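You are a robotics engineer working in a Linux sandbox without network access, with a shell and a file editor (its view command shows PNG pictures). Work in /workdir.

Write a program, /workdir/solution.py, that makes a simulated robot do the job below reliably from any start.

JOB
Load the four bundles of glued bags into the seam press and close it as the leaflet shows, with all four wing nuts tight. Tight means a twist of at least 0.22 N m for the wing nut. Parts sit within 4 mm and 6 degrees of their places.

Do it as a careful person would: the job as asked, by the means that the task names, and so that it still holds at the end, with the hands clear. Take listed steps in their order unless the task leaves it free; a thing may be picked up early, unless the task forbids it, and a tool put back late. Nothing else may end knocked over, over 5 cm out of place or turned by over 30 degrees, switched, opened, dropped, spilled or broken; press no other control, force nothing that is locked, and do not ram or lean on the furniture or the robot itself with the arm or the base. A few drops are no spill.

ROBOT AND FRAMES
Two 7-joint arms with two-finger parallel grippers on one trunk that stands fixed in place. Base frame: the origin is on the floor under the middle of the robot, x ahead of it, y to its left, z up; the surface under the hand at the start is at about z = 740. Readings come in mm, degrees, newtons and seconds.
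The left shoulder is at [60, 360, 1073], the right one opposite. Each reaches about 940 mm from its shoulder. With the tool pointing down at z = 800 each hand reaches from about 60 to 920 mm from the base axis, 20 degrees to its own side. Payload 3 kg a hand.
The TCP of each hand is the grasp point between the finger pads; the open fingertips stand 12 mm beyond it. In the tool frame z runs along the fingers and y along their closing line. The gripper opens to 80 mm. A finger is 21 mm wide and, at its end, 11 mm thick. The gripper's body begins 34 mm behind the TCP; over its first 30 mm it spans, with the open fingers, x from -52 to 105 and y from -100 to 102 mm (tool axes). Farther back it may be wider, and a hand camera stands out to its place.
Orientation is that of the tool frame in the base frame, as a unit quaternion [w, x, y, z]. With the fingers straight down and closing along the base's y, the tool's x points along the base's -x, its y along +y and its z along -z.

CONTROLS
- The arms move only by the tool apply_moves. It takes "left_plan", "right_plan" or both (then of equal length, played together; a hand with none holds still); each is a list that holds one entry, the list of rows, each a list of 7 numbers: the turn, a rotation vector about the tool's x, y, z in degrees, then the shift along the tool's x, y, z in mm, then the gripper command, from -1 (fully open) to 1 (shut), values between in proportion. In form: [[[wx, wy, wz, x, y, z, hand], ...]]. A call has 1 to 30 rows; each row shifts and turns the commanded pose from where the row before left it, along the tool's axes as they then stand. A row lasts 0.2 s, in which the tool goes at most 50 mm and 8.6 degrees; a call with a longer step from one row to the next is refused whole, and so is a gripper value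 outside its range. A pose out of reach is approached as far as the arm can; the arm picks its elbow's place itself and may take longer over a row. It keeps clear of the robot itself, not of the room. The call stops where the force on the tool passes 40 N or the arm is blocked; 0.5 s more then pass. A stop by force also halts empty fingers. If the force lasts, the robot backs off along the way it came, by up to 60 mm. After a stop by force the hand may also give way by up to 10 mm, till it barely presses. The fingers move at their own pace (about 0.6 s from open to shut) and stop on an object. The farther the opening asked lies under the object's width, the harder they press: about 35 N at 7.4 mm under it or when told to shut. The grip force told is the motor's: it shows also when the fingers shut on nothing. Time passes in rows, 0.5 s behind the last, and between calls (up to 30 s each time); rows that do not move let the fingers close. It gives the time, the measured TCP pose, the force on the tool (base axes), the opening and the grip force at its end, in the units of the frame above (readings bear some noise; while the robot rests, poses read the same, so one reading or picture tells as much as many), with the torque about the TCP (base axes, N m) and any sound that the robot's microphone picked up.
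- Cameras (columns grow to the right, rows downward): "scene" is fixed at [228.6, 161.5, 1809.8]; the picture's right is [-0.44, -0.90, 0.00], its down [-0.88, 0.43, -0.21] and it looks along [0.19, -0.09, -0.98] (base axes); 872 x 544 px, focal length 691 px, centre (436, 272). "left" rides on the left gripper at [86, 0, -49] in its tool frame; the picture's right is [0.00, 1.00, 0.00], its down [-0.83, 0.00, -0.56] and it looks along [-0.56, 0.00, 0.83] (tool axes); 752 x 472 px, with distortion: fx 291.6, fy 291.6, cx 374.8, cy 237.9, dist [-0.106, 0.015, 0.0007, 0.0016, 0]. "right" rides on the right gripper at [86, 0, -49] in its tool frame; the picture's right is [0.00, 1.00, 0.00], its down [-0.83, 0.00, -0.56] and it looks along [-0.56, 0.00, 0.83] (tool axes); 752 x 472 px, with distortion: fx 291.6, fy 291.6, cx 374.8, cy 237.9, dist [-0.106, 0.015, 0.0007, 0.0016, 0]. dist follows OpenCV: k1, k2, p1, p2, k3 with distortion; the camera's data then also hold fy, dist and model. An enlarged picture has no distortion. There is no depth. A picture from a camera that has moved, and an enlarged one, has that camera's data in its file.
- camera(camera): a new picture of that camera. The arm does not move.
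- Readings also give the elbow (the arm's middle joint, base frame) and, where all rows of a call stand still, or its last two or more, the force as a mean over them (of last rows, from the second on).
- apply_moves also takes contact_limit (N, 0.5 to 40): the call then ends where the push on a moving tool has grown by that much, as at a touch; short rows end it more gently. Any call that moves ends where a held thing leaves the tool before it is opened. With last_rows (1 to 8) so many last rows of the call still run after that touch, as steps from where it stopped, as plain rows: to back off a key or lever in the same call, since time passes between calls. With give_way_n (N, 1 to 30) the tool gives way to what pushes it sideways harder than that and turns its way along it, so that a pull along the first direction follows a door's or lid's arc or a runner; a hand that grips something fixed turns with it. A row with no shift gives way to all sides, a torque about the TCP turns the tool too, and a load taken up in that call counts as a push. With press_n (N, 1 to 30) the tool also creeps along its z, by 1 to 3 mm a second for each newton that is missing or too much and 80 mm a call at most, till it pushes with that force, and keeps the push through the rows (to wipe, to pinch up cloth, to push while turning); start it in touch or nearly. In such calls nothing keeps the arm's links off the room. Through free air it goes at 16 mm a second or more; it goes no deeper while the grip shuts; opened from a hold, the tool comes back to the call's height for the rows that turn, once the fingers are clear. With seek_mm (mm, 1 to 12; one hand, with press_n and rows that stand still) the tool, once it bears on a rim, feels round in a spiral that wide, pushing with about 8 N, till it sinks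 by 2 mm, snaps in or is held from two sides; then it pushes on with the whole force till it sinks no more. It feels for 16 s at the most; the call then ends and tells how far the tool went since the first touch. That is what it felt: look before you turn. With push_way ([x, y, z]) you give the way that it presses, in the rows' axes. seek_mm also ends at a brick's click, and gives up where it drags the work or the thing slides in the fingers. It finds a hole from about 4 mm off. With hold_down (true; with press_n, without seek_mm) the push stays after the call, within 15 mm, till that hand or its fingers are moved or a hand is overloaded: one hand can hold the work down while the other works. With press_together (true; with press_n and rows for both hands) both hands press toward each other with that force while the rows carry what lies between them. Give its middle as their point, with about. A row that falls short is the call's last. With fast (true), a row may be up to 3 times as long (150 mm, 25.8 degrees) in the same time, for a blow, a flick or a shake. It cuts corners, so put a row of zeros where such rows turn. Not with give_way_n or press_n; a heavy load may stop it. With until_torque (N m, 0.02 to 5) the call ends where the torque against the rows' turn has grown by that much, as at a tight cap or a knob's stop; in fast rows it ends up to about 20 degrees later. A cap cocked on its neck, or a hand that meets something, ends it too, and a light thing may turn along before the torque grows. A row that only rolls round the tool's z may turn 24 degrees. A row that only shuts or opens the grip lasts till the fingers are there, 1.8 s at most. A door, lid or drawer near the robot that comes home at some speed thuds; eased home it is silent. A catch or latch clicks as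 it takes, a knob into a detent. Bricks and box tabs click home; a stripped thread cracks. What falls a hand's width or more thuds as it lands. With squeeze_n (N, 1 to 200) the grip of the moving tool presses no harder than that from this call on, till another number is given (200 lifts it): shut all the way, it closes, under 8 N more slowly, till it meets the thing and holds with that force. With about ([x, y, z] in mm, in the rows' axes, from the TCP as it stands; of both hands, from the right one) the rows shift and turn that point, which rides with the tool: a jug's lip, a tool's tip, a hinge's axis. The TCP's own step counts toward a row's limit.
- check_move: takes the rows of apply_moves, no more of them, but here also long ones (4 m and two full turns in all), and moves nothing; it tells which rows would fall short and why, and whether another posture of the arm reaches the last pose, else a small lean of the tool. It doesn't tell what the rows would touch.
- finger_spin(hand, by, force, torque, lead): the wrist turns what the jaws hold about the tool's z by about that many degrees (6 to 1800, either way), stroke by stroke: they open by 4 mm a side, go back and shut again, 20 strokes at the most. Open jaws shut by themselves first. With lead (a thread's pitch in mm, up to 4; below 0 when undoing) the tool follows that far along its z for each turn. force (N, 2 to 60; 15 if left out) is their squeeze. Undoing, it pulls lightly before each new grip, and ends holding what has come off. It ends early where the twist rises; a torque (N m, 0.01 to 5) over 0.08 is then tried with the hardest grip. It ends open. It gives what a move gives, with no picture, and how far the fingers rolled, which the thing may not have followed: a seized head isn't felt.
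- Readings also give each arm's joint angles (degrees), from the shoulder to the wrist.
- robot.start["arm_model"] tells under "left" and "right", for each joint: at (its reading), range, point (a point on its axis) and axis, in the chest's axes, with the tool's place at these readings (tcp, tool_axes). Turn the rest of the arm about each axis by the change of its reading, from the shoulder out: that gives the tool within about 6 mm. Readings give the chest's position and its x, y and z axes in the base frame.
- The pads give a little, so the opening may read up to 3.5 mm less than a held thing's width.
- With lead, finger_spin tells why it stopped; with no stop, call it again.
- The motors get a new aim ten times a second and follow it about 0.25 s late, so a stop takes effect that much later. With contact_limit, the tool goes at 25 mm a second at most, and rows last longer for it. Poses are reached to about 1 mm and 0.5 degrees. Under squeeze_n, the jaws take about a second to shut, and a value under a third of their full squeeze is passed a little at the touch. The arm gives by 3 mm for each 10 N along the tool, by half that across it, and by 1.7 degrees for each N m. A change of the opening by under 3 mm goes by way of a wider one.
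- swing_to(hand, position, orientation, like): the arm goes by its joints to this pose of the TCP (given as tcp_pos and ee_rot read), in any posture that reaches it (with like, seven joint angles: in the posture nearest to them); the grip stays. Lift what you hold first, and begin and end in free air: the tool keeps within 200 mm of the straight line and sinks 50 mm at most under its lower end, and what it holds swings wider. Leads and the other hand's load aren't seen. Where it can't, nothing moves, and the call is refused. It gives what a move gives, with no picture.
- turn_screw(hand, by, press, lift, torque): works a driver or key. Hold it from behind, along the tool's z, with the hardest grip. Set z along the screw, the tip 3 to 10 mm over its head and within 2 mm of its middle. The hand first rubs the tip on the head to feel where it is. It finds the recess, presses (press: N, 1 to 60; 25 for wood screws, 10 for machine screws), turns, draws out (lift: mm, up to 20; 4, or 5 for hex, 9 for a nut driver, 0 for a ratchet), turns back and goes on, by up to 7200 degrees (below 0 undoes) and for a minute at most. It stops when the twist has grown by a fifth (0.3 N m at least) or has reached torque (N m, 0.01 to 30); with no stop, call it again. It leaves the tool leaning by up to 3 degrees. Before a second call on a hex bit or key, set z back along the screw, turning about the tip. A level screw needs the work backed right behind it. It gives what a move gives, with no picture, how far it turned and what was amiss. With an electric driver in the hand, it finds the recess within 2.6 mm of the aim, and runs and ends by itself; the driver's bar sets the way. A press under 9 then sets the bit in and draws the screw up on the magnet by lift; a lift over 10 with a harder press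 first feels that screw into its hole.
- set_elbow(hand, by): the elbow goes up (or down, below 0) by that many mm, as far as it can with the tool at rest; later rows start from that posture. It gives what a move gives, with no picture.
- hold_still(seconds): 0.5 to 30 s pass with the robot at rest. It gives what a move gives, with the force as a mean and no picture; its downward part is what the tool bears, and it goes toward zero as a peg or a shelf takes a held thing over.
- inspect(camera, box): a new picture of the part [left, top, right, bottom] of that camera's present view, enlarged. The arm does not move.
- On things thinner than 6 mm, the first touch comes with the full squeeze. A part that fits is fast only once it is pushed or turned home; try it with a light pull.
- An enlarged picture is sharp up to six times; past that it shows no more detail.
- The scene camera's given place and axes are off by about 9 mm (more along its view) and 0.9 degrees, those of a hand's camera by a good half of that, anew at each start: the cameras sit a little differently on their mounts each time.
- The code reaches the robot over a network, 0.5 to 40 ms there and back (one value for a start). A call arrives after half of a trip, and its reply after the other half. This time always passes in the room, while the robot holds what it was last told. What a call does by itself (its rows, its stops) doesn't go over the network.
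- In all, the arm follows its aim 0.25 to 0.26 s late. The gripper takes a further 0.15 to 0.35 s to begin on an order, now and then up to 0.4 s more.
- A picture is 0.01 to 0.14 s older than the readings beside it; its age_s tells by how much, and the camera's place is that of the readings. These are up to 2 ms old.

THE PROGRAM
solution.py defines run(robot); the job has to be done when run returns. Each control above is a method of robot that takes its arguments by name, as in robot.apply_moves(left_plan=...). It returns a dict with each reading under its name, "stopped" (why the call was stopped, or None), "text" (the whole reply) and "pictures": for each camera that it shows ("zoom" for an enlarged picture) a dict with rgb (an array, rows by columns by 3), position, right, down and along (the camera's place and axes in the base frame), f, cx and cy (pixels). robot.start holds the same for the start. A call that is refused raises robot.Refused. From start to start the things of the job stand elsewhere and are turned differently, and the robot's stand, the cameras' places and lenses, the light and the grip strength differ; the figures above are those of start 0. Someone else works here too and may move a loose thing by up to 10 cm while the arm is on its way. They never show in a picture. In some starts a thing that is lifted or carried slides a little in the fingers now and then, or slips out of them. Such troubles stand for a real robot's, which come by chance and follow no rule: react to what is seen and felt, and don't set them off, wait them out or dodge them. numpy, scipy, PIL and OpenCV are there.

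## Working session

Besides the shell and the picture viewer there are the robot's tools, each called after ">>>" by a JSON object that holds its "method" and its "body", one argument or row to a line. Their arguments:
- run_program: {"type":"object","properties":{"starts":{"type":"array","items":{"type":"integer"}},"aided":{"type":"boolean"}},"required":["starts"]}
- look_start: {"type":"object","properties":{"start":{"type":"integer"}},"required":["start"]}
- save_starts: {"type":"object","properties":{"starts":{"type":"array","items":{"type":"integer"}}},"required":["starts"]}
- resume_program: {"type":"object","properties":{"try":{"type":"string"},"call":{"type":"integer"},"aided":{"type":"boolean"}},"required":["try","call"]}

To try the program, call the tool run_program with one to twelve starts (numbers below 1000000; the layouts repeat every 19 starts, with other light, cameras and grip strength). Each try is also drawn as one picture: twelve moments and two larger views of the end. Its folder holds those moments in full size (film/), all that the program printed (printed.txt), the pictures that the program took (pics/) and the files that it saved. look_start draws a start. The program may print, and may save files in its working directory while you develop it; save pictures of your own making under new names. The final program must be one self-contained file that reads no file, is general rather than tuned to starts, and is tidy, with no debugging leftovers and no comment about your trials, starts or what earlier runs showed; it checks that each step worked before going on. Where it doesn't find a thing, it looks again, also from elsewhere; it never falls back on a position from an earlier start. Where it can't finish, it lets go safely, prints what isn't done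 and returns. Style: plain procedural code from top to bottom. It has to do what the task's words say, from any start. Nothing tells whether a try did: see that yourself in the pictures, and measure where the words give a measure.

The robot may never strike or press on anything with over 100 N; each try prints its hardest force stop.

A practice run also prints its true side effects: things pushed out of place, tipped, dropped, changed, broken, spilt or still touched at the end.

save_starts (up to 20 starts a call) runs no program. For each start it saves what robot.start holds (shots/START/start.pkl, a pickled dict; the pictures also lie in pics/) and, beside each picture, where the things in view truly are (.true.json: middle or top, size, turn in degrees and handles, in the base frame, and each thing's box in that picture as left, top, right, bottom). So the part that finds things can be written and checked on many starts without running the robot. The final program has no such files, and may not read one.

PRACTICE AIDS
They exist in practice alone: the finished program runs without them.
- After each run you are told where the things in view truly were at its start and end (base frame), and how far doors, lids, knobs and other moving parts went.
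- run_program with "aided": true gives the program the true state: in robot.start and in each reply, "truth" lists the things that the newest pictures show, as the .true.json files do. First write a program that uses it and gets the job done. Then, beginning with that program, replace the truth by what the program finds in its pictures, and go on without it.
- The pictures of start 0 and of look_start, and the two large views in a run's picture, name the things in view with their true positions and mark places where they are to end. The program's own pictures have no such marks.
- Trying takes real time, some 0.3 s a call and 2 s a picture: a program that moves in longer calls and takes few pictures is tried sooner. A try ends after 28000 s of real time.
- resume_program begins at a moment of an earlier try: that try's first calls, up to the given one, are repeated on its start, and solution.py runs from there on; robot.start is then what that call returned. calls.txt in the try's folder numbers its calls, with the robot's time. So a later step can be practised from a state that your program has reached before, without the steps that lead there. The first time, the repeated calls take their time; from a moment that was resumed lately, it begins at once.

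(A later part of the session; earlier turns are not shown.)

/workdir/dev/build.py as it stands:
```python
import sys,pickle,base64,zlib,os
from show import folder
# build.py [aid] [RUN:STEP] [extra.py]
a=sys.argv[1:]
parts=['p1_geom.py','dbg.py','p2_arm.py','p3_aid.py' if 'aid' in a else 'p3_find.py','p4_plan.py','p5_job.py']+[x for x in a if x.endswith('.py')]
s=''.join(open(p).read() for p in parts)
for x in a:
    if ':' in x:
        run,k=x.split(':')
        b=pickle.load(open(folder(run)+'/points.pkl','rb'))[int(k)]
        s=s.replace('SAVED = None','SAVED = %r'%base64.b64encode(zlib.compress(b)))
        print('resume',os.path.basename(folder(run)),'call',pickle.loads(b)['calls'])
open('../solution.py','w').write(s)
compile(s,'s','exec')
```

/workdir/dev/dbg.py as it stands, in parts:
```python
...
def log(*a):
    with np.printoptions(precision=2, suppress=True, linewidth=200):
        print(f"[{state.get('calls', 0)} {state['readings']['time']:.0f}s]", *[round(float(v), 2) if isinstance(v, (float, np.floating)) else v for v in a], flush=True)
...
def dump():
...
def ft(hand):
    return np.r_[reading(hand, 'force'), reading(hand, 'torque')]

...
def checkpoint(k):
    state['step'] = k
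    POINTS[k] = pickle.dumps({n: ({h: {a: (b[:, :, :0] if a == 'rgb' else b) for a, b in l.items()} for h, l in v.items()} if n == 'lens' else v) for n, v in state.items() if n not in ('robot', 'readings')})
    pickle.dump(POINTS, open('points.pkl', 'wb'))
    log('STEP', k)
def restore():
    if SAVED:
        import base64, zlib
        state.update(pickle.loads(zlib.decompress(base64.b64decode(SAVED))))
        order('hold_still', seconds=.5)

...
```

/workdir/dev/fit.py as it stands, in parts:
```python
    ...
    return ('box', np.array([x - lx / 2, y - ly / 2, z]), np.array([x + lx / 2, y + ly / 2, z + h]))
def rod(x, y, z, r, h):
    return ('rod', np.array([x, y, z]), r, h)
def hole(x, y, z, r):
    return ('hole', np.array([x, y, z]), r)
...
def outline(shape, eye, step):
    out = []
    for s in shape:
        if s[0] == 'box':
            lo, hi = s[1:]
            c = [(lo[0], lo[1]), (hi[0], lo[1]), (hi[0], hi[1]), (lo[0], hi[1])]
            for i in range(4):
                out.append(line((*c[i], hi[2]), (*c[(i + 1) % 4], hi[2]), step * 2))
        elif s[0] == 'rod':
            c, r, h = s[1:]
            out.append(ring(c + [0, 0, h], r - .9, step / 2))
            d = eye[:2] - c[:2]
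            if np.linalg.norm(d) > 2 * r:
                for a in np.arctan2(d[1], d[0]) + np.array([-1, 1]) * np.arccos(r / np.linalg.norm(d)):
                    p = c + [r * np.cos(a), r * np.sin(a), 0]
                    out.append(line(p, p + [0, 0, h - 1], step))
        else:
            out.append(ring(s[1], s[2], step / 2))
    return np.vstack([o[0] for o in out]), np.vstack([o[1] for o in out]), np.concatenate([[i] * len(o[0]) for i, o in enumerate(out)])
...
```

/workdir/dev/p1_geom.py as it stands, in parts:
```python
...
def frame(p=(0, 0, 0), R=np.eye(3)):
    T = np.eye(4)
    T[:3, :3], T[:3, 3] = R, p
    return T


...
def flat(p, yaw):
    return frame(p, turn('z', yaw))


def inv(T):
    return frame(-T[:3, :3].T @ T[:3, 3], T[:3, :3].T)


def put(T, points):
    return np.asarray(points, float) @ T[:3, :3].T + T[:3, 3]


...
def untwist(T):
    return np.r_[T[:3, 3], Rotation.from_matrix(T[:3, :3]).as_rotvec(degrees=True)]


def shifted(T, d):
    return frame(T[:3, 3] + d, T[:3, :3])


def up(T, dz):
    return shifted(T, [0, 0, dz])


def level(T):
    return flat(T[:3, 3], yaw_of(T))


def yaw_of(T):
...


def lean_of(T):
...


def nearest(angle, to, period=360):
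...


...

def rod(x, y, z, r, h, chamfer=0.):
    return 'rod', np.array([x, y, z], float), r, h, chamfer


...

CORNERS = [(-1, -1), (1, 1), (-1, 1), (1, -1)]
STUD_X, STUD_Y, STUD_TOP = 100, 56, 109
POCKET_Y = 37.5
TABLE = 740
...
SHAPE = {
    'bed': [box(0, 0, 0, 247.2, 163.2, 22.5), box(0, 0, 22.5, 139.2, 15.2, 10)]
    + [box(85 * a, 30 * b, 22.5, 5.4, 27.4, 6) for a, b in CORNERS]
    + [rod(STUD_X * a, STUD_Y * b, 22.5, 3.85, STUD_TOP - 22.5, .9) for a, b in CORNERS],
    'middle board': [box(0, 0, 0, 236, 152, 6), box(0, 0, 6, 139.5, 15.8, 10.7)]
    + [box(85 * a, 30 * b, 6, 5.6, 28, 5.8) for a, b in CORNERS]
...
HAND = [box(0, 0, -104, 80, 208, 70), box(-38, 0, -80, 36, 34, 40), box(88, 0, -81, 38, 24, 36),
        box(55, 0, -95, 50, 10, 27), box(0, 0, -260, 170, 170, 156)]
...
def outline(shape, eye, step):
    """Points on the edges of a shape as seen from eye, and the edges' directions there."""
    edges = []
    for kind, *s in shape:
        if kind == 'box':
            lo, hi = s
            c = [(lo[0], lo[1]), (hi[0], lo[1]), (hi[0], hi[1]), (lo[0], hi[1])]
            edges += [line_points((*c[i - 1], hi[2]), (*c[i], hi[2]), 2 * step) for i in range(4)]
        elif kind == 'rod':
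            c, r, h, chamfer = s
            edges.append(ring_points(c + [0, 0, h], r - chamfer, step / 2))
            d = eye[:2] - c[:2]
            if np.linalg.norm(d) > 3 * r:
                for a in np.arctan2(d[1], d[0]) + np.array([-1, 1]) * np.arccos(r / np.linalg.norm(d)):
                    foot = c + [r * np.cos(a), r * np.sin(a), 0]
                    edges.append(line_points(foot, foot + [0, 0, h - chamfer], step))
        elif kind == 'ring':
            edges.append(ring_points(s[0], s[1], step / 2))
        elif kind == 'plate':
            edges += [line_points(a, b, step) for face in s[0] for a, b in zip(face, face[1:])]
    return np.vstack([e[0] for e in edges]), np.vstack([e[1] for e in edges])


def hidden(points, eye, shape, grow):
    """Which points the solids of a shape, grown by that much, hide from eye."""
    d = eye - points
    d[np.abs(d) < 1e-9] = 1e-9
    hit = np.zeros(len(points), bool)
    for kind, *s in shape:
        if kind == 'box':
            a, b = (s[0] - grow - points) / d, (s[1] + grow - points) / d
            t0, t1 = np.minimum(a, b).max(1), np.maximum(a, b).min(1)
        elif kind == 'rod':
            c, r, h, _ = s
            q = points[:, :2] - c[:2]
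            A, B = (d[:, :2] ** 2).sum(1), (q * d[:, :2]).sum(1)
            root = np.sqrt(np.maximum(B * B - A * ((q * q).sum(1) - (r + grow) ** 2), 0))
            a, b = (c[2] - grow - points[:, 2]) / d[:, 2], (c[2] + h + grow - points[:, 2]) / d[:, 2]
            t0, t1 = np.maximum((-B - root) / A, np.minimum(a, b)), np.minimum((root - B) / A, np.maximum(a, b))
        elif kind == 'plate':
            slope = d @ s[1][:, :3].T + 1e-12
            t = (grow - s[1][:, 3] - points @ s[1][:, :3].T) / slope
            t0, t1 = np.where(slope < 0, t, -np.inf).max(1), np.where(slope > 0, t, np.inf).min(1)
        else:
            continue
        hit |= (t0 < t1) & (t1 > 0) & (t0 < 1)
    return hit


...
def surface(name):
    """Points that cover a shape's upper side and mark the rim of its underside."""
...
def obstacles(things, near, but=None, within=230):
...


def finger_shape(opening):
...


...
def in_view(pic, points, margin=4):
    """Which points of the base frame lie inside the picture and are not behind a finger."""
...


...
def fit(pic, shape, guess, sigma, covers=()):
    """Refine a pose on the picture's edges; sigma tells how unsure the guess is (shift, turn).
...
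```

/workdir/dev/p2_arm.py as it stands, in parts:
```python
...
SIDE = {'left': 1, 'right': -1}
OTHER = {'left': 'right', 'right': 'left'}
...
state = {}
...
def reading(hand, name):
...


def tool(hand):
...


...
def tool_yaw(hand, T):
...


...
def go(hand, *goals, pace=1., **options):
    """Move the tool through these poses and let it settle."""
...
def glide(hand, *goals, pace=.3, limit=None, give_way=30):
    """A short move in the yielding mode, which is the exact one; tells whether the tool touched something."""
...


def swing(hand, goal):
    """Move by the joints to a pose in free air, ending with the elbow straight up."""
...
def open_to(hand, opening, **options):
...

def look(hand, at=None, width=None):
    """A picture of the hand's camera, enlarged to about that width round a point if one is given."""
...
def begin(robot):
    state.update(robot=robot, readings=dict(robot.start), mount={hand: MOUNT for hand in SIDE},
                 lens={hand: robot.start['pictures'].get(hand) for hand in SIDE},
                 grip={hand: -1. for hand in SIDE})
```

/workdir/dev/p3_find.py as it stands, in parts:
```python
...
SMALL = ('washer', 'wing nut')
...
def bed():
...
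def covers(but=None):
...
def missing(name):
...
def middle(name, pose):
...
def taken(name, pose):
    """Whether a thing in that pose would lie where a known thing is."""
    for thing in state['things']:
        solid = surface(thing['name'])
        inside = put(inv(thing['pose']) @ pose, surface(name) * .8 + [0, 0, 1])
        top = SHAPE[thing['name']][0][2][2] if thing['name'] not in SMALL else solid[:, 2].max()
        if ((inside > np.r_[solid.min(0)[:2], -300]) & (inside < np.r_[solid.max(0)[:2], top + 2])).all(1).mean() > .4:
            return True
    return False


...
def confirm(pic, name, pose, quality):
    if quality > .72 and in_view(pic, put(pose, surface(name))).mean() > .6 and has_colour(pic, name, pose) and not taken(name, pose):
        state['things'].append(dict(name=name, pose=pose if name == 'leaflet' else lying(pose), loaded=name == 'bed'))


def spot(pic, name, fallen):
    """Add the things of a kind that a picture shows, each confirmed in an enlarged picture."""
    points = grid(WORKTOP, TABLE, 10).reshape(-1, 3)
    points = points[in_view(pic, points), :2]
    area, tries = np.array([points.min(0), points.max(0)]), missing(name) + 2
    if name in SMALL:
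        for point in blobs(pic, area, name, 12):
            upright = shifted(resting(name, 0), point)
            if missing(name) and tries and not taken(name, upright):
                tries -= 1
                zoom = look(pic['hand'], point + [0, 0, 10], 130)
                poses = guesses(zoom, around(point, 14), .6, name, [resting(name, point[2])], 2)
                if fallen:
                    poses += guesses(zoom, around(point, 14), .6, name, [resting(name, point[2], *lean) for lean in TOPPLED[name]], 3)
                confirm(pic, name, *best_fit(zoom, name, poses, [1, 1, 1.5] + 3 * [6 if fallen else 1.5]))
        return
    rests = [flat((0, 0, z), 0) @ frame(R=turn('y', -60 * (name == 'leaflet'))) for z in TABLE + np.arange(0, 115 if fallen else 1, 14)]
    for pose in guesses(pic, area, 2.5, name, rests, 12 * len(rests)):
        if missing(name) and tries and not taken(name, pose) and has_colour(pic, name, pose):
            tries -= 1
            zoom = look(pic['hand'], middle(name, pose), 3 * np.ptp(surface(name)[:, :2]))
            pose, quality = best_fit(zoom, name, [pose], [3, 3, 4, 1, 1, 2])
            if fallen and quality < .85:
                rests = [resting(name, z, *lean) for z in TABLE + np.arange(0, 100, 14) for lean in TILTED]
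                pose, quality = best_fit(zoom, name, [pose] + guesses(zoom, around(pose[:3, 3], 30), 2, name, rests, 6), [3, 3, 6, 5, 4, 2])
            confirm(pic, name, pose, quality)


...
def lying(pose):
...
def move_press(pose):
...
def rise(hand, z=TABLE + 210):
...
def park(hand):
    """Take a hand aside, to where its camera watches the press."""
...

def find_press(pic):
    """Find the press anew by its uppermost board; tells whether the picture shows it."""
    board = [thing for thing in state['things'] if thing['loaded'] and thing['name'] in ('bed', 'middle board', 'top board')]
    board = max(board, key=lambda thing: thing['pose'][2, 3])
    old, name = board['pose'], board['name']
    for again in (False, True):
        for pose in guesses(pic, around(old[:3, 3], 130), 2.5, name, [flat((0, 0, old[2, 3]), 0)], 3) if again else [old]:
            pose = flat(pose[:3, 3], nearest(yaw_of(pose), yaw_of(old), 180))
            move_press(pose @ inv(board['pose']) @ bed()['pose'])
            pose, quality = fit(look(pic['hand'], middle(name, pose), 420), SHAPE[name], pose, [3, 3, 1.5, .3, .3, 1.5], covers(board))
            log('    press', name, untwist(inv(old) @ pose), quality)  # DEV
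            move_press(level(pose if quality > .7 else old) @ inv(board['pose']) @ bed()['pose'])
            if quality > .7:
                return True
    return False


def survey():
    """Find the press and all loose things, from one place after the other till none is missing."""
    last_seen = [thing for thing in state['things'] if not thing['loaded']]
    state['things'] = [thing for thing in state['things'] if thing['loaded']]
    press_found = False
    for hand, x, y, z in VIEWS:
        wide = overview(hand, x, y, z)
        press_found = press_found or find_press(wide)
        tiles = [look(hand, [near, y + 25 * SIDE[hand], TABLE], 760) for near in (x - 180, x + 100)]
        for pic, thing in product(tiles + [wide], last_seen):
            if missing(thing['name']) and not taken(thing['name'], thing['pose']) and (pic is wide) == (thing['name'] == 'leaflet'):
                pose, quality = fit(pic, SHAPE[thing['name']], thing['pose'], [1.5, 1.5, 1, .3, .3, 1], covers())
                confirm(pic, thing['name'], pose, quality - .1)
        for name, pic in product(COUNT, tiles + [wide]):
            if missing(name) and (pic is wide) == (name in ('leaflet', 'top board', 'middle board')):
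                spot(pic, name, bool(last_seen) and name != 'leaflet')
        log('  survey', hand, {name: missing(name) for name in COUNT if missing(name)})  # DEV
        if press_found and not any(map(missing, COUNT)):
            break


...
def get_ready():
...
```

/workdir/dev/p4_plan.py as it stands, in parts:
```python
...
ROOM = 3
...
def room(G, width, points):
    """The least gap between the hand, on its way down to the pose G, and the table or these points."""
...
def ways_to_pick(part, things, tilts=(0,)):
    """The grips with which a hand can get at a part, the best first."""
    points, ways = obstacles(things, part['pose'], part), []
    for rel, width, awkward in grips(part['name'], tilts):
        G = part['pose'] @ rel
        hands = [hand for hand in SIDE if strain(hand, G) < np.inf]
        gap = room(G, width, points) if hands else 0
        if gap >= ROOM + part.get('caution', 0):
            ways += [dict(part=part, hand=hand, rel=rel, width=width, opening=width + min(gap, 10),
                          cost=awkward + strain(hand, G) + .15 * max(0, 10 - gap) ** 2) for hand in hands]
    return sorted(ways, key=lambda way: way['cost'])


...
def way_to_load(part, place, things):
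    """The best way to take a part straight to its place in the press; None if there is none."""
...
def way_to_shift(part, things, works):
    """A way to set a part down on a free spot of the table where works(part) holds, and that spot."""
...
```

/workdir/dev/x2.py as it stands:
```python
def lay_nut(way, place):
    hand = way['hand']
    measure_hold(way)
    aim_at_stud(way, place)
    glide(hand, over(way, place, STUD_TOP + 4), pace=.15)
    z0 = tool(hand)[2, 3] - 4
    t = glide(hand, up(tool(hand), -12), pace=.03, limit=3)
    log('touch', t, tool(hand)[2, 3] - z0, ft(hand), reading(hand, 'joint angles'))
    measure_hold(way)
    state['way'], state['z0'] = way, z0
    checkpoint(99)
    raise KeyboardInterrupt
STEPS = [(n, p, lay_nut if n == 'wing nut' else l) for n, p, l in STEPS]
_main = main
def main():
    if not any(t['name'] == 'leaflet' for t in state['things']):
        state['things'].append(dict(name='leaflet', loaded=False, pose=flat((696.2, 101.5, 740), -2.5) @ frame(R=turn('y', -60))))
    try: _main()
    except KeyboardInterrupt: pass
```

View /workdir/pics/a.png

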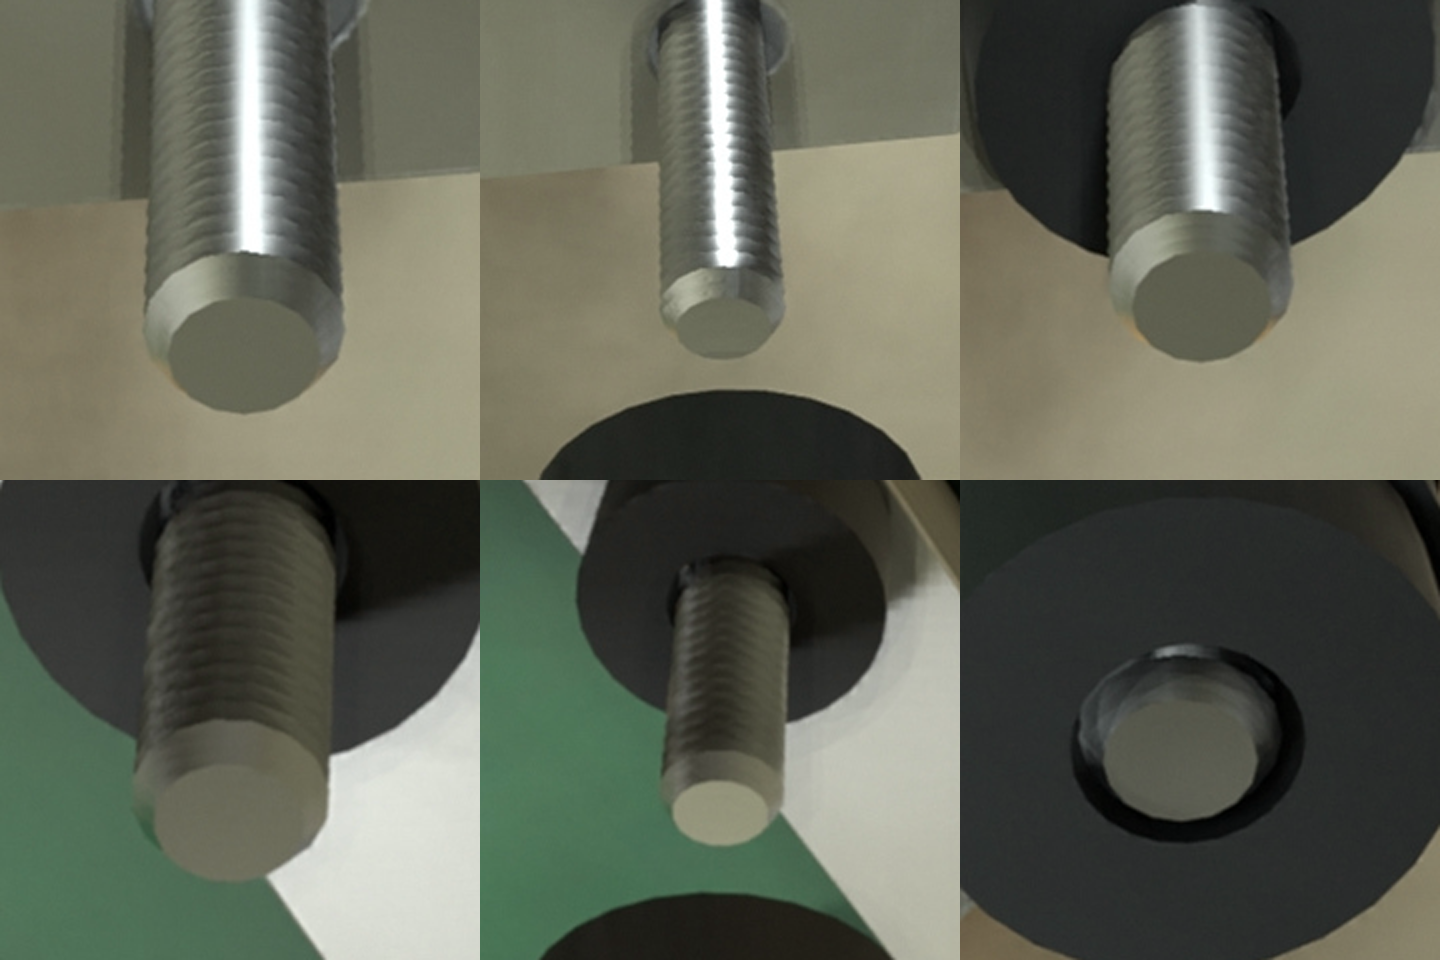

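```bash
cd /workdir/dev; export OMP_NUM_THREADS=1
python - <<'E'
s=open('p1_geom.py').read()
def rep(a,b,n=1):
    global s
    assert s.count(a)>=1,a
    s=s.replace(a,b)
rep("""def rod(x, y, z, r, h, chamfer=0.):
    return 'rod', np.array([x, y, z], float), r, h, chamfer
""","""def rod(x, y, z, r, h):
    return 'rod', np.array([x, y, z], float), r, h
""")
rep("c, r, h, chamfer = s","c, r, h = s"); rep("r - chamfer, step","r, step"); rep("h - chamfer]","h]"); rep("c, r, h, _ = s","c, r, h = s")
rep("""CORNERS = [""","""def stud(x, y, z):
    return [rod(x, y, z, 3.92, STUD_TOP - 1.7 - z), rod(x, y, STUD_TOP - 1.7, 3, 1.7)]


CORNERS = [""")
rep("[rod(STUD_X * a, STUD_Y * b, 22.5, 3.85, STUD_TOP - 22.5, .9) for a, b in CORNERS]","[piece for a, b in CORNERS for piece in stud(STUD_X * a, STUD_Y * b, 22.5)]")
rep("if np.linalg.norm(d) > 3 * r:","if np.linalg.norm(d) > 3 * r and h > 2:")
open('p1_geom.py','w').write(s)
s=open('p3_find.py').read()
rep(".all(1).mean() > .4",".all(1).mean() > .2")
rep("if quality > .72 and","if quality > (.7 if name in SMALL else .78) and")
rep("confirm(pic, thing['name'], pose, quality - .1)","confirm(pic, thing['name'], pose, quality - .05)")
rep("missing(name) + 2","missing(name) + 3")
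rep("""            move_press(level(pose if quality > .7 else old) @""","""            moved = quality > .7 and np.abs(put(pose, surface(name)) - put(old, surface(name))).max() > 6
            move_press(level(pose if moved else old) @""")
open('p3_find.py','w').write(s)
E
cat > p5_job.py <<'E'


# ---------------------------------------------------------------- picking and placing

CARRY = 135
HOPS = [(0, 0)] + [(r * np.cos(a), r * np.sin(a)) for r, n in ((1, 6), (2, 12)) for a in np.arange(n) * 2 * np.pi / n]


class Setback(Exception):
    """A step went wrong in a way that a new look and another try may mend."""


def refit(pic, thing, sigma, hands=()):
    """The pose of a thing in a picture, where the other things and these hands may hide parts of it."""
    more = [(HAND + finger_shape(reading(hand, 'opening')), tool(hand)) for hand in hands]
    sigma = np.array(sigma, float)
    if thing['name'] == 'washer':
        sigma[5] = .01
    pose, quality = fit(pic, SHAPE[thing['name']], thing['pose'], sigma, covers(thing) + more)
    log('    fit', pic['hand'], thing['name'], untwist(inv(thing['pose']) @ pose), quality)  # DEV
    return pose, quality


def close_look(hand, part):
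    return look(hand, middle(part['name'], part['pose']), 100) if part['name'] in SMALL else look(hand)


def back(G, distance):
    return G @ frame((0, 0, -distance))


def refresh_neighbours(pic, part):
    """Measure anew the press and the loose things round a part, so that the gaps between them are known."""
    for thing in state['things']:
        points = put(thing['pose'], surface(thing['name']))
        near = np.linalg.norm(points[:, :2] - part['pose'][:2, 3], axis=1).min() < (130 if thing is bed() else 70)
        if near and thing is not part and thing['name'] != 'leaflet' and (thing is bed() or not thing['loaded']):
            pose, quality = refit(pic, thing, [3, 3, 1, .2, .2, 1])
            if quality > .75 and in_view(pic, points).mean() > .5:
                move_press(pose) if thing is bed() else thing.update(pose=lying(pose))


def sight(hand, part, sigma, pic=None):
    pose, quality = refit(pic or close_look(hand, part), part, sigma)
    if quality < .62:
        raise Setback('is not where it was seen')
    part['pose'] = lying(pose)


def fetch(way):
    """Grip a part and lift it."""
    hand, part, rel = way['hand'], way['part'], way['rel']
    log('FETCH', part['name'], hand, part['pose'][:3, 3], 'rel', rel[:3, 3], tool_yaw(hand, part['pose'] @ rel), lean_of(rel), 'open', way['opening'], 'cost', way['cost'])  # DEV
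    park(OTHER[hand])
    rise(hand)
    swing(hand, up(back(part['pose'] @ rel, 120), 80))
    state['grip'][hand] = 1 - way['opening'] / 40
    go(hand, back(part['pose'] @ rel, 120))
    pic = look(hand)
    sight(hand, part, [4, 4, 1.5, .3, .3, 3], None if part['name'] in SMALL else pic)
    refresh_neighbours(pic, part)
    gap = room(part['pose'] @ rel, way['width'], obstacles(state['things'], part['pose'], part))
    log('  gap', gap)  # DEV
    if gap < ROOM - .5:
        return False
    state['grip'][hand] = 1 - (way['width'] + min(gap, 10)) / 40
    blocked = glide(hand, back(part['pose'] @ rel, 26), pace=.12, limit=8)
    if not blocked:
        sight(hand, part, [1, 1, .7, .1, .1, 1])
        G = part['pose'] @ rel
        blocked = glide(hand, back(G, 21), G, pace=.08, limit=6) and (inv(tool(hand)) @ G)[2, 3] > 2.5
    if blocked:
        state['blocked'].append(part['pose'] @ rel)
        raise Setback('could not be reached: the hand touched something')
    opening = open_to(hand, 0)
    log('  opening', opening, ft(hand))  # DEV
    if not way['width'] - 4 < opening < way['width'] + 2:
        raise Setback('was not gripped')
    way.update(held=inv(rel), origin=tool(hand))
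    carry(way, back(tool(hand), 25), up(back(tool(hand), 25), max(TABLE + CARRY - part['pose'][2, 3] - 22, 40)))
    return True


def holding(way):
    return 'held' in way and state['grip'][way['hand']] > .9 and reading(way['hand'], 'opening') > way['width'] - 4


def check_hold(way):
    way['part']['pose'] = tool(way['hand']) @ way['held']
    if not holding(way):
        raise Setback('slipped out of the fingers')


def carry(way, *goals):
    stopped = go(way['hand'], *goals, pace=.6)['stopped']
    check_hold(way)
    if stopped:
        raise Setback('met something on its way')


def measure_hold(way, pic=None):
    """See how the part sits between the fingers."""
    part = way['part']
    check_hold(way)
    pic = pic or close_look(way['hand'], part)
    across = np.abs(way['held'][1, :3]) if part['name'] != 'washer' else np.zeros(3)
    sigma = np.r_[2 - 1.6 * across, .5 + 1.5 * across] if part['name'] != 'washer' else np.array([1.5, 1.5, 2, 1.5, 1.5, .01])
    pose, quality = max((fit(pic, SHAPE[part['name']], part['pose'], sigma * [1, 1, 1, k, k, k]) for k in (.5, 3)), key=lambda pair: pair[1])
    log('    in hand', untwist(inv(part['pose']) @ pose), quality)  # DEV
    if quality < .55:
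        raise Setback('has shifted in the fingers')
    way['held'], part['pose'] = inv(pic['tool']) @ pose, pose


def lower(way, depth, limit=4, **options):
    """Lower a held part that far, or till a second touch confirms the first; gives the way that is left."""
    hand = way['hand']
    z = tool(hand)[2, 3] - depth
    for _ in range(2):
        touched = glide(hand, up(tool(hand), z - tool(hand)[2, 3]), pace=.07, limit=limit, **options)
        check_hold(way)
        if not touched:
            break
    log('  left', tool(hand)[2, 3] - z)  # DEV
    return tool(hand)[2, 3] - z


def over(way, place, height):
    """The tool's pose that holds the part over a place in the press, its underside that high above the bed's."""
    return bed()['pose'] @ up(place, height - place[2, 3]) @ way['spin'] @ inv(way['held'])


def let_go(way, gap=5):
    hand = way['hand']
    state['grip'][hand] = 1 - (way['width'] + gap) / 40
    glide(hand, back(tool(hand), 1))
    open_to(hand, way['width'] + gap)
    glide(hand, back(tool(hand), 30), pace=.2)


def set_down(way, G):
    """Take a held part to the table, where the tool's pose G puts it."""
    hand = way['hand']
    high = max(TABLE + CARRY + 25, tool(hand)[2, 3])
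    carry(way, up(tool(hand), high - tool(hand)[2, 3]), up(back(G, 25), high - back(G, 25)[2, 3]), back(G, 25), back(G, 12))
    lower(way, 18)
    let_go(way)


def shift(way, spot):
    if fetch(way):
        measure_hold(way)
        set_down(way, spot @ inv(way['held']))
        way['part']['pose'] = flat(np.r_[way['part']['pose'][:2, 3], TABLE], yaw_of(way['part']['pose']))


def seat(way, place, **options):
    """Lower a part onto what lies under its place, and let go."""
    check_hold(way)
    if lower(way, way['part']['pose'][2, 3] - bed()['pose'][2, 3] - place[2, 3] + 5, **options) > 9.5:
        raise Setback('does not go down to its place')
    let_go(way)


def lay_bundle(way, place):
    hand = way['hand']
    carry(way, over(way, place, CARRY))
    carry(way, over(way, place, place[2, 3] + 28))
    pic = look(hand)
    measure_hold(way, pic)
    under = top_board()
    pose, quality = refit(pic, under, [2, 2, 1, .1, .1, .4])
    if quality < .6:
        raise Setback('was not put in: the press is not where it was seen')
    move_press(level(pose) @ inv(under['pose']) @ bed()['pose'])
    glide(hand, over(way, place, place[2, 3] + 20), pace=.1)
    seat(way, place)


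def thread_on(way, place, hop):
    """Lower a part onto its studs, trying a little to each side where it meets their tops."""
    hand = way['hand']
    glide(hand, over(way, place, STUD_TOP + 4), pace=.15)
    top, last = tool(hand)[2, 3] - 4, np.zeros(2)
    for offset in hop * np.array(HOPS):
        if (offset != last).any():
            glide(hand, shifted(tool(hand), np.r_[offset - last, 3]), pace=.1)
        last = offset
        touched = glide(hand, up(tool(hand), top - 8 - tool(hand)[2, 3]), pace=.04, limit=3)
        log('  hop', offset, touched, tool(hand)[2, 3] - top, ft(hand))  # DEV
        check_hold(way)
        if not touched or tool(hand)[2, 3] < top - 4:
            return seat(way, place, limit=5, give_way=2)
    raise Setback('does not go onto the studs')


def lay_board(way, place):
    hand, part = way['hand'], way['part']
    carry(way, over(way, place, CARRY))
    measure_hold(way)
    carry(way, over(way, place, STUD_TOP + 12))
    pic = look(OTHER[hand], put(bed()['pose'], [0, 0, 80]), 340)
    seen_bed, bed_quality = refit(pic, bed(), [3, 3, 1, .2, .2, .5], [hand])
    seen_part, part_quality = refit(pic, part, [3, 3, 1, .3, .3, .5], [hand])
    if min(bed_quality, part_quality) < .6:
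        raise Setback('was not put in: the press is not where it was seen')
    move_press(level(part['pose']) @ inv(level(seen_part)) @ level(seen_bed))
    thread_on(way, place, 1.6)


def lay_bar(way, place):
    hand = way['hand']
    outward = 35 * np.sign(place[0, 3]) * bed()['pose'][:3, 0]
    carry(way, shifted(over(way, place, CARRY), outward))
    carry(way, shifted(over(way, place, STUD_TOP + 15), outward))
    pic = look(hand)
    measure_hold(way, pic)
    studs = [piece for b in (-1, 1) for piece in stud(place[0, 3], STUD_Y * b, place[2, 3])]
    pose, quality = fit(pic, studs, bed()['pose'], [2, 2, 1, .1, .1, .3], covers(bed()))
    log('    studs', untwist(inv(bed()['pose']) @ pose), quality)  # DEV
    if quality < .55:
        raise Setback('was not put in: the studs are not where they were seen')
    move_press(pose)
    glide(hand, over(way, place, STUD_TOP + 8), pace=.2)
    thread_on(way, place, 1.5)


def aim_at_stud(way, place):
    """Bring a washer or nut close over its stud, and measure both in one picture."""
    hand, part = way['hand'], way['part']
    measure_hold(way)
    carry(way, over(way, place, CARRY + 15))
    glide(hand, over(way, place, STUD_TOP + 15), pace=.2)
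    check_hold(way)
    foot = bed()['pose'] @ flat((*place[:2, 3], 0), 0)
    pic = look(hand, put(foot, [0, 0, STUD_TOP + 5]), 90)
    measure_hold(way, pic)
    pose, quality = fit(pic, stud(0, 0, place[2, 3] + 1), foot, [2, 2, 1, .03, .03, .01], [(SHAPE[part['name']], part['pose'])])
    log('    stud', tool(hand)[:3, :3].T @ (pose - foot)[:3, 3], quality)  # DEV
    if quality < .5:
        raise Setback('was not put in: the stud is not where it was seen')
    move_press(shifted(bed()['pose'], put(pose, [0, 0, STUD_TOP]) - put(foot, [0, 0, STUD_TOP])))


def lay_washer(way, place):
    aim_at_stud(way, place)
    thread_on(way, place, 1.)


def sits(part, place):
    """Whether a part lies at a place in the press, to within what the job allows."""
    off = inv(bed()['pose'] @ place) @ part['pose']
    askew = 0 if part['name'] in SMALL else abs(nearest(yaw_of(off), 0, 180))
    return np.linalg.norm(off[:3, 3]) < 4.5 and lean_of(off) < 5 and askew < 5


def check_seat(hand, part, place):
    """Look whether a part that was let go lies at its place."""
    go(hand, up(tool(hand), max(TABLE + 165 - tool(hand)[2, 3], 50)))
    part['pose'] = bed()['pose'] @ place
    pic = look(hand)
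    pose, quality = refit(pic, bed(), [2, 2, 1, .1, .1, .5])
    if quality > .6:
        move_press(pose)
    part['pose'] = bed()['pose'] @ place
    sight(hand, part, [2, 2, 2, 1, 1, 1], None if part['name'] in SMALL else pic)
    if not sits(part, place):
        raise Setback('does not lie at its place')
    part.update(pose=bed()['pose'] @ place, loaded=True)


def recover(way, trouble):
    """Put back what the hand still holds, and look at everything anew."""
    hand = way['hand']
    print(f"The {way['part']['name']} {trouble}; looking again.")
    if holding(way):
        try:
            set_down(way, way['origin'])
        except Setback:
            pass
    open_to(hand, max(way['opening'], reading(hand, 'opening')))
    go(hand, back(tool(hand), 30), pace=.4)
    survey()


def clear_round_press():
    """Move aside the small parts that the hands could not get at once the press stands loaded."""
    for _ in range(12):
        things = state['things']
        stack = [dict(name=name, pose=bed()['pose'] @ place) for name, place, _ in STEPS[:6]]
        for part in things:
            def works(moved, most=5):
                later = [thing for thing in things if thing is not part and thing['name'] not in STACK] + stack
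                return any(way['cost'] < most for way in ways_to_pick(moved, later))
            if part['name'] in SMALL + ('clamp bar',) and not part['loaded'] and not works(part, 10):
                way, spot = way_to_shift(part, things, works)
                if way:
                    break
        else:
            return
        try:
            shift(way, spot)
        except Setback as trouble:
            recover(way, trouble)


def load(name, place, lay):
    for _ in range(8):
        loose = [thing for thing in state['things'] if thing['name'] == name and not thing['loaded']]
        for part in loose:
            if sits(part, place):
                part.update(pose=bed()['pose'] @ place, loaded=True)
                return True
        ways = [way_to_load(part, bed()['pose'] @ place, state['things']) for part in loose]
        way = min(filter(None, ways), key=lambda way: way['cost'])
        try:
            if fetch(way):
                lay(way, place)
                check_seat(way['hand'], way['part'], place @ way['spin'])
                return True
        except Setback as trouble:
            recover(way, trouble)
    return False


def lay_nut(way, place):
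    raise KeyboardInterrupt


STACK = ('bundle', 'middle board', 'top board')
STEPS = ([('bundle', flat((0, POCKET_Y * side, 24), 0), lay_bundle) for side in (1, -1)]
         + [('middle board', flat((0, 0, 42), 0), lay_board)]
         + [('bundle', flat((0, POCKET_Y * side, 48), 0), lay_bundle) for side in (1, -1)]
         + [('top board', flat((0, 0, 66), 0), lay_board)]
         + [('clamp bar', flat((STUD_X * end, 0, 78), 90), lay_bar) for end in (1, -1)]
         + [('washer', flat((STUD_X * a, STUD_Y * b, 90), 0), lay_washer) for a, b in CORNERS]
         + [('wing nut', flat((STUD_X * a, STUD_Y * b, 99), 0), lay_nut) for a, b in CORNERS])


def main():
    if 'things' not in state:
        get_ready()
    for k, (name, place, lay) in enumerate(STEPS):
        if k < state.get('step', 0): continue  # DEV
        checkpoint(k)  # DEV
        if k == 2:
            clear_round_press()
        if not load(name, place, lay):
            print('Not done:', name)
            return


def run(robot):
    begin(robot)
    restore()  # DEV
    try:
        main()
    finally:
        dump()
E
python - <<'E'
s=open('p3_find.py').read()
a=s.index("def find_press"); 
s=s.replace('''def find_press(pic):
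    """Find the press anew by its uppermost board; tells whether the picture shows it."""
    board = [thing for thing in state['things'] if thing['loaded'] and thing['name'] in ('bed', 'middle board', 'top board')]
    board = max(board, key=lambda thing: thing['pose'][2, 3])
''','''def top_board():
    """The uppermost board that is in the press so far."""
    boards = [thing for thing in state['things'] if thing['loaded'] and thing['name'] in ('bed', 'middle board', 'top board')]
    return max(boards, key=lambda thing: thing['pose'][2, 3])


def find_press(pic):
    """Find the press anew by its uppermost board; tells whether the picture shows it."""
    board = top_board()
''')
open('p3_find.py','w').write(s)
s=open('p2_arm.py').read()
s=s.replace("grip={hand: -1. for hand in SIDE})","grip={hand: -1. for hand in SIDE}, blocked=[])")
open('p2_arm.py','w').write(s)
s=open('p4_plan.py').read()
s=s.replace("ROOM + part.get('caution', 0):","ROOM:\n            awkward += 8 * sum(np.abs(untwist(inv(G) @ old) / [1, 1, 1, 2, 2, 3]).max() < 6 for old in state['blocked'])")
open('p4_plan.py','w').write(s)
s=open('x2.py').read()
s=s[:s.index('_main = main')]+"""_main = main
def main():
    try: _main()
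    except KeyboardInterrupt: pass
"""
s=s.replace("    measure_hold(way)\n    aim_at","    aim_at")
open('x2.py','w').write(s)
E
python build.py x2.py
cat > pr.sh <<'E'
cat /workdir/runs/$1*/printed.txt | grep -v "stopped in row.*touch" | cut -c1-${2:-140}
E
chmod +x pr.sh
```

```text
(no output)
```

>>> {"method": "run_program", "body": {
  "starts": [4]
}}

```text
start 4: the program crashed; ended at 616 s after 353 calls; force stops 0; side effects: none; picture: runs/023_start4/film.png
truly, at the start (base frame, mm): press bed middle [383.0, -10.0, 794.0], turned -90.0 degrees; glued sleeve bundle middle [304.0, -358.0, 749.0], turned -98.0 degrees; glued sleeve bundle middle [419.0, -329.0, 749.0], turned -96.0 degrees; thin middle board middle [371.0, 311.0, 748.0], turned -79.0 degrees; glued sleeve bundle middle [510.0, -278.0, 749.0], turned -88.0 degrees; glued sleeve bundle middle [603.0, -297.0, 749.0], turned -90.0 degrees; green top board middle [657.0, 359.0, 756.0], turned -38.0 degrees; clamp bar middle [522.0, 85.0, 746.0], turned -3.0 degrees; clamp bar middle [568.0, -10.0, 746.0], turned 0.0 degrees; thick washer middle [636.0, 11.0, 744.0], turned 175.0 degrees; thick washer middle [267.0, -28.0, 744.0], turned -52.0 degrees; thick washer middle [643.0, -30.0, 744.0], turned 83.0 degrees; thick washer middle [571.0, 164.0, 744.0], turned -147.0 degrees; wing nut middle [503.0, -77.0, 751.0], turned 109.0 degrees; wing nut middle [635.0, 73.0, 751.0], turned 177.0 degrees; wing nut middle [617.0, -166.0, 751.0], turned -104.0 degrees
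truly, at the end (base frame, mm): press bed middle [382.0, -10.0, 794.0], turned -90.0 degrees; glued sleeve bundle middle [304.0, -358.0, 749.0], turned -98.0 degrees; glued sleeve bundle middle [419.0, -329.0, 749.0], turned -96.0 degrees; thin middle board middle [383.0, -10.0, 790.0], turned -91.0 degrees; glued sleeve bundle middle [420.0, -10.0, 773.0], turned -90.0 degrees; glued sleeve bundle middle [345.0, -10.0, 773.0], turned -90.0 degrees; green top board middle [657.0, 359.0, 756.0], turned -38.0 degrees; clamp bar middle [522.0, 88.0, 746.0], turned -4.0 degrees; clamp bar middle [568.0, -10.0, 746.0], turned 0.0 degrees; thick washer middle [636.0, 11.0, 744.0], turned 175.0 degrees; thick washer middle [336.0, -203.0, 744.0], turned -51.0 degrees; thick washer middle [643.0, -30.0, 744.0], turned 83.0 degrees; thick washer middle [571.0, 164.0, 744.0], turned -147.0 degrees; wing nut middle [522.0, -122.0, 751.0], turned 64.0 degrees; wing nut middle [635.0, 73.0, 751.0], turned 177.0 degrees; wing nut middle [617.0, -166.0, 751.0], turned -104.0 degrees
t hand): touch']
[315 552s]     * apply_moves ['stopped in row 3 (left hand): touch']
[315 552s]   left 5.8
[318 556s] FETCH middle board right [369.57 313.02 739.31] rel [ 0.   0.  19.5] 100.99 0.0 open 26 cost 0.93
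[325 568s]     fit right middle board [-1.99 -0.7   0.23 -0.02 -0.05 -0.08] 0.97
[325 568s]   gap 52.91
[327 573s]     fit right middle board [ 1.12 -0.18 -0.56  0.03 -0.03 -0.04] 0.93
[329 578s]   opening 15.4 [-0.3   0.2   0.7  -0.04  0.07  0.09]
[332 584s]     in hand [ 0.06  0.14 -3.88  0.21 -0.28 -0.14] 0.97
[334 586s]     fit left bed [ 1.68  1.01  0.26  0.03 -0.01  0.32] 0.93
[334 586s]     fit left middle board [-1.25  0.72 -0.55 -0.18 -0.04  0.28] 0.94
[336 589s]     * apply_moves ['stopped in row 6 (right hand): touch']
[336 589s]   hop [0. 0.] True -1.7 [ 0.5  -0.9  -2.    0.   -0.01 -0.01]
[338 592s]     * apply_moves ['stopped in row 5 (right hand): touch']
[338 592s]   hop [1.6 0. ] True -0.8 [ 0.    0.7   0.6  -0.01  0.1  -0.08]
[340 595s]     * apply_moves ['stopped in row 5 (right hand): touch']
[340 595s]   hop [0.8  1.39] True -1.6 [-0.2   0.8   0.2   0.11 -0.02  0.01]
[342 597s]     * apply_moves ['stopped in row 5 (right hand): touch']
[342 597s]   hop [-0.8   1.39] True -0.7 [-1.8  -2.    5.   -0.12  0.11  0.02]
[344 600s]     * apply_moves ['stopped in row 5 (right hand): touch']
[344 600s]   hop [-1.6  0. ] True -0.5 [ 0.5   0.6  -1.7   0.    0.01  0.  ]
[346 603s]   hop [-0.8  -1.39] False -6.8 [-0.2  -0.3  -1.7   0.   -0.02  0.02]
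[347 608s]     * apply_moves ['stopped in row 23 (right hand): touch']
[348 610s]     * apply_moves ['stopped in row 4 (right hand): touch']
[348 610s]   left 3.43
[353 616s]     fit right bed [-1.37  0.78 -1.66 -0.   -0.03  0.12] 0.89
[353 616s]     fit right middle board [ 0.37 -0.81 -0.84 -0.34 -0.12 -0.26] 0.98
[353 616s] STEP 3
real 539.3711984157562
Traceback (most recent call last):
  File "solution.py", line 1266, in run
    main()
    ~~~~^^
  File "solution.py", line 1284, in main
    try: _main()
         ~~~~~^^
  File "solution.py", line 1257, in main
    if not load(name, place, lay):
           ~~~~^^^^^^^^^^^^^^^^^^
  File "solution.py", line 1224, in load
    way = min(filter(None, ways), key=lambda way: way['cost'])
ValueError: min() iterable argument is empty
```

```bash
cd /workdir/dev; ./pr.sh 023 | grep -v "cal \|spot" | grep -v "fit .* \(0.9[0-9]*\|1.0\)$"
```

```text
[22 28s] mount left [ -5.57  -1.46   0.56  -0.17  -0.44   0.03 383.76 -10.23 740.23  89.98]
[39 52s] mount right [ -5.02  -4.35  -1.79  -0.08   0.12   0.47 382.8  -10.57 739.84  89.84]
[45 61s]     press bed [ 0.37 -0.4  -0.77  0.06  0.04  0.18] 0.88
[66 61s]   survey left {'bundle': 4}
[75 76s]   survey right {}
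[75 76s] STEP 0
[75 76s] FETCH bundle right [ 602.96 -298.13  739.69] rel [-8.  0. 24.] 90.34 0.0 open 65 cost 0.02
[81 87s]   gap 24.23
[85 98s]   opening 54.1 [-0.2  -0.6   0.5   0.    0.01  0.  ]
[89 106s]     in hand [ 0.06  0.15  0.14 -0.02  0.23  0.02] 0.97
[92 112s]   left 4.14
[97 118s] STEP 1
[97 118s] FETCH bundle right [ 510.97 -279.49  738.9 ] rel [-8.  0. 24.] 91.7 0.0 open 65 cost 0.03
[102 125s]   gap 17.59
[106 136s]   opening 54.5 [-0.1   0.5   0.2   0.03  0.02 -0.04]
[110 144s]     in hand [ 1.02  0.28 -3.39 -0.02  2.56 -0.1 ] 0.98
[110 144s]     fit right bed [ 0.55 -0.88  0.48 -0.    0.05  0.  ] 0.87
[113 150s]   left 4.29
[118 155s] STEP 2
[118 155s] FETCH clamp bar right [522.09  84.91 738.37] rel [60.   0.  14.5] 86.77 0.0 open 33.74 cost 2.71
[123 163s]   gap 9.44
[125 168s]     fit right clamp bar [ 1.35  0.2   1.   -0.   -0.02 -0.14] 0.85
[127 173s]   opening 23.3 [ 0.4   0.    0.7  -0.17 -0.01 -0.03]
[128 174s]     * apply_moves ['stopped in row 7 (right hand): the held thing left the tool; the commanded pose is now the measured one']
The clamp bar slipped out of the fingers; looking again.
[137 188s]     press bed [-2.12  0.05  0.54  0.15  0.11  0.21] 0.89
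[149 188s]   survey left {'bundle': 1}
[154 266s]   survey right {}
[154 266s] FETCH wing nut right [502.43 -77.42 740.45] rel [ 0.    0.   17.23] -51.27 24.0 open 23.98 cost 7.29
[161 276s]     fit right wing nut [-0.06 -1.37 -0.73  0.05 -0.03  0.22] 0.74
[161 276s]     fit right bundle [-4.17 -2.55 -0.07  0.   -0.01 -0.  ] 0.64
[161 276s]   gap 8.42
[163 281s]     fit right wing nut [ 0.16  0.33 -0.1  -0.   -0.01 -0.53] 0.81
The wing nut could not be reached: the hand touched something; looking again.
[173 299s]     press bed [-1.05 -0.14  0.28  0.1   0.07  0.12] 0.89
[176 299s]   survey left {}
[176 299s] FETCH wing nut right [502.85 -76.85 739.59] rel [ 0.    0.   17.23] -51.58 24.0 open 23.82 cost 15.44
[183 314s]     fit right wing nut [-1.42  0.82  0.66  0.05  0.01 -0.19] 0.79
[183 314s]     fit right bundle [ 2.44 -0.86 -0.02  0.    0.01 -0.05] 0.68
[183 314s]   gap 7.69
[185 320s]     fit right wing nut [-0.27 -0.12 -0.19  0.   -0.01  0.23] 0.8
The wing nut could not be reached: the hand touched something; looking again.
[195 338s]     press bed [-2.94  0.5   0.8   0.2   0.13  0.14] 0.87
[197 338s]   survey left {}
[197 338s] FETCH wing nut right [502.22 -78.63 740.03] rel [ 0.    0.   17.23] -51.45 24.0 open 24.7 cost 22.81
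[204 352s]     fit right wing nut [ 0.19 -1.61 -1.67  0.03  0.02  0.53] 0.72
[204 352s]     fit right bundle [-1.75 -2.57 -0.07  0.01 -0.    0.02] 0.71
[204 352s]   gap 9.71
[206 357s]     fit right wing nut [-0.03  0.69  0.53 -0.    0.   -0.44] 0.78
The wing nut could not be reached: the hand touched something; looking again.
[216 376s]     press bed [-0.95 -0.98  0.7   0.03  0.09 -0.06] 0.89
[218 376s]   survey left {}
[218 376s] FETCH wing nut right [503.56 -77.99 738.84] rel [ 0.    0.   17.23] -51.4 24.0 open 25.55 cost 30.43
[225 390s]     fit right wing nut [ 1.84 -0.12  1.26 -0.34  0.05  0.17] 0.71
[225 390s]     fit right bed [-0.52  1.03  0.03  0.09 -0.03 -0.13] 0.83
[225 390s]     fit right bundle [-1.31 -4.93 -0.11  0.01 -0.01  0.46] 0.74
[225 390s]   gap 7.09
[227 395s]     fit right wing nut [-1.3   0.19 -0.11 -0.01 -0.01 -0.12] 0.8
The wing nut could not be reached: the hand touched something; looking again.
[237 413s]     press bed [-1.91  0.84  1.    0.12  0.12 -0.03] 0.92
[239 413s]   survey left {}
[239 413s] FETCH wing nut right [502.2  -78.01 740.1 ] rel [ 0.    0.   17.23] -51.35 24.0 open 24.32 cost 39.04
[246 427s]     fit right wing nut [-0.15 -1.87  0.27 -0.08  0.02 -0.12] 0.8
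[246 427s]     fit right bundle [-1.85 -3.32 -0.1   0.01 -0.01  0.18] 0.68
[246 427s]   gap 8.2
[248 432s]     fit right wing nut [ 1.26  1.6  -0.38 -0.   -0.01 -0.04] 0.8
The wing nut could not be reached: the hand touched something; looking again.
[258 450s]     press bed [-1.04 -0.37  0.75  0.12  0.05 -0.05] 0.87
[260 450s]   survey left {}
[260 450s] FETCH wing nut right [503.15 -76.73 739.95] rel [ 0.    0.   17.23] -51.53 24.0 open 23.81 cost 47.44
[267 464s]     fit right wing nut [-1.15  1.13  0.32 -0.07  0.01  0.18] 0.8
[267 464s]     fit right bundle [ 1.48 -5.47 -0.11  0.01 -0.    0.48] 0.55
[267 464s]   gap 7.92
[269 470s]     fit right wing nut [ 1.39 -0.19 -0.44 -0.   -0.01 -0.03] 0.78
The wing nut could not be reached: the hand touched something; looking again.
[279 488s]     press bed [ 0.68  1.56  1.03  0.17  0.01 -0.25] 0.93
[283 488s]   survey left {}
[283 488s] FETCH wing nut left [501.85 -76.38 739.72] rel [ 0.    0.   22.92] -161.43 12.0 open 45.44 cost 8.08
[288 498s]     fit left wing nut [-1.35 -0.74  0.41 -0.04  0.08  0.24] 0.73
[288 498s]     fit left bed [-0.55 -0.07  1.47 -0.02 -0.09 -0.25] 0.86
[288 498s]     fit left clamp bar [-0.29 -1.11  0.32  0.   -0.   -0.  ] 0.83
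[288 498s]     fit left bundle [-4.87  0.19  0.22  0.    0.    0.14] 0.58
[288 498s]   gap 3.91
[290 503s]     fit left wing nut [-1.    1.43 -0.12 -0.01  0.   -0.1 ] 0.84
[292 508s]   opening 40.8 [-1.   -0.4  -0.5   0.01  0.    0.  ]
[294 510s]     in hand [-0.22 -0.09 -0.13  0.17  0.29 -0.29] 0.8
[297 519s]   left 6.6
[300 523s] FETCH washer left [265.4  -26.72 739.31] rel [ 0.    0.   17.23] -162.02 24.0 open 32 cost 2.94
[306 532s]     fit left bed [-1.   -0.32 -0.52 -0.04 -0.1  -0.2 ] 0.87
[306 532s]     fit left bundle [-2.71  5.12 -0.02 -0.01  0.01  0.08] 0.68
[306 532s]   gap 14.15
[310 542s]   opening 19.8 [ 0.4  -0.2  -0.8   0.01  0.03 -0.01]
[312 544s]     in hand [-0.78 -0.36  1.   -0.43  0.57 -0.  ] 0.99
[315 552s]   left 5.8
[318 556s] FETCH middle board right [369.57 313.02 739.31] rel [ 0.   0.  19.5] 100.99 0.0 open 26 cost 0.93
[325 568s]   gap 52.91
[329 578s]   opening 15.4 [-0.3   0.2   0.7  -0.04  0.07  0.09]
[332 584s]     in hand [ 0.06  0.14 -3.88  0.21 -0.28 -0.14] 0.97
[336 589s]   hop [0. 0.] True -1.7 [ 0.5  -0.9  -2.    0.   -0.01 -0.01]
[338 592s]   hop [1.6 0. ] True -0.8 [ 0.    0.7   0.6  -0.01  0.1  -0.08]
[340 595s]   hop [0.8  1.39] True -1.6 [-0.2   0.8   0.2   0.11 -0.02  0.01]
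[342 597s]   hop [-0.8   1.39] True -0.7 [-1.8  -2.    5.   -0.12  0.11  0.02]
[344 600s]   hop [-1.6  0. ] True -0.5 [ 0.5   0.6  -1.7   0.    0.01  0.  ]
[346 603s]   hop [-0.8  -1.39] False -6.8 [-0.2  -0.3  -1.7   0.   -0.02  0.02]
[348 610s]   left 3.43
[353 616s]     fit right bed [-1.37  0.78 -1.66 -0.   -0.03  0.12] 0.89
[353 616s] STEP 3
real 539.3711984157562
Traceback (most recent call last):
  File "solution.py", line 1266, in run
    main()
    ~~~~^^
  File "solution.py", line 1284, in main
    try: _main()
         ~~~~~^^
  File "solution.py", line 1257, in main
    if not load(name, place, lay):
           ~~~~^^^^^^^^^^^^^^^^^^
  File "solution.py", line 1224, in load
    way = min(filter(None, ways), key=lambda way: way['cost'])
ValueError: min() iterable argument is empty
```

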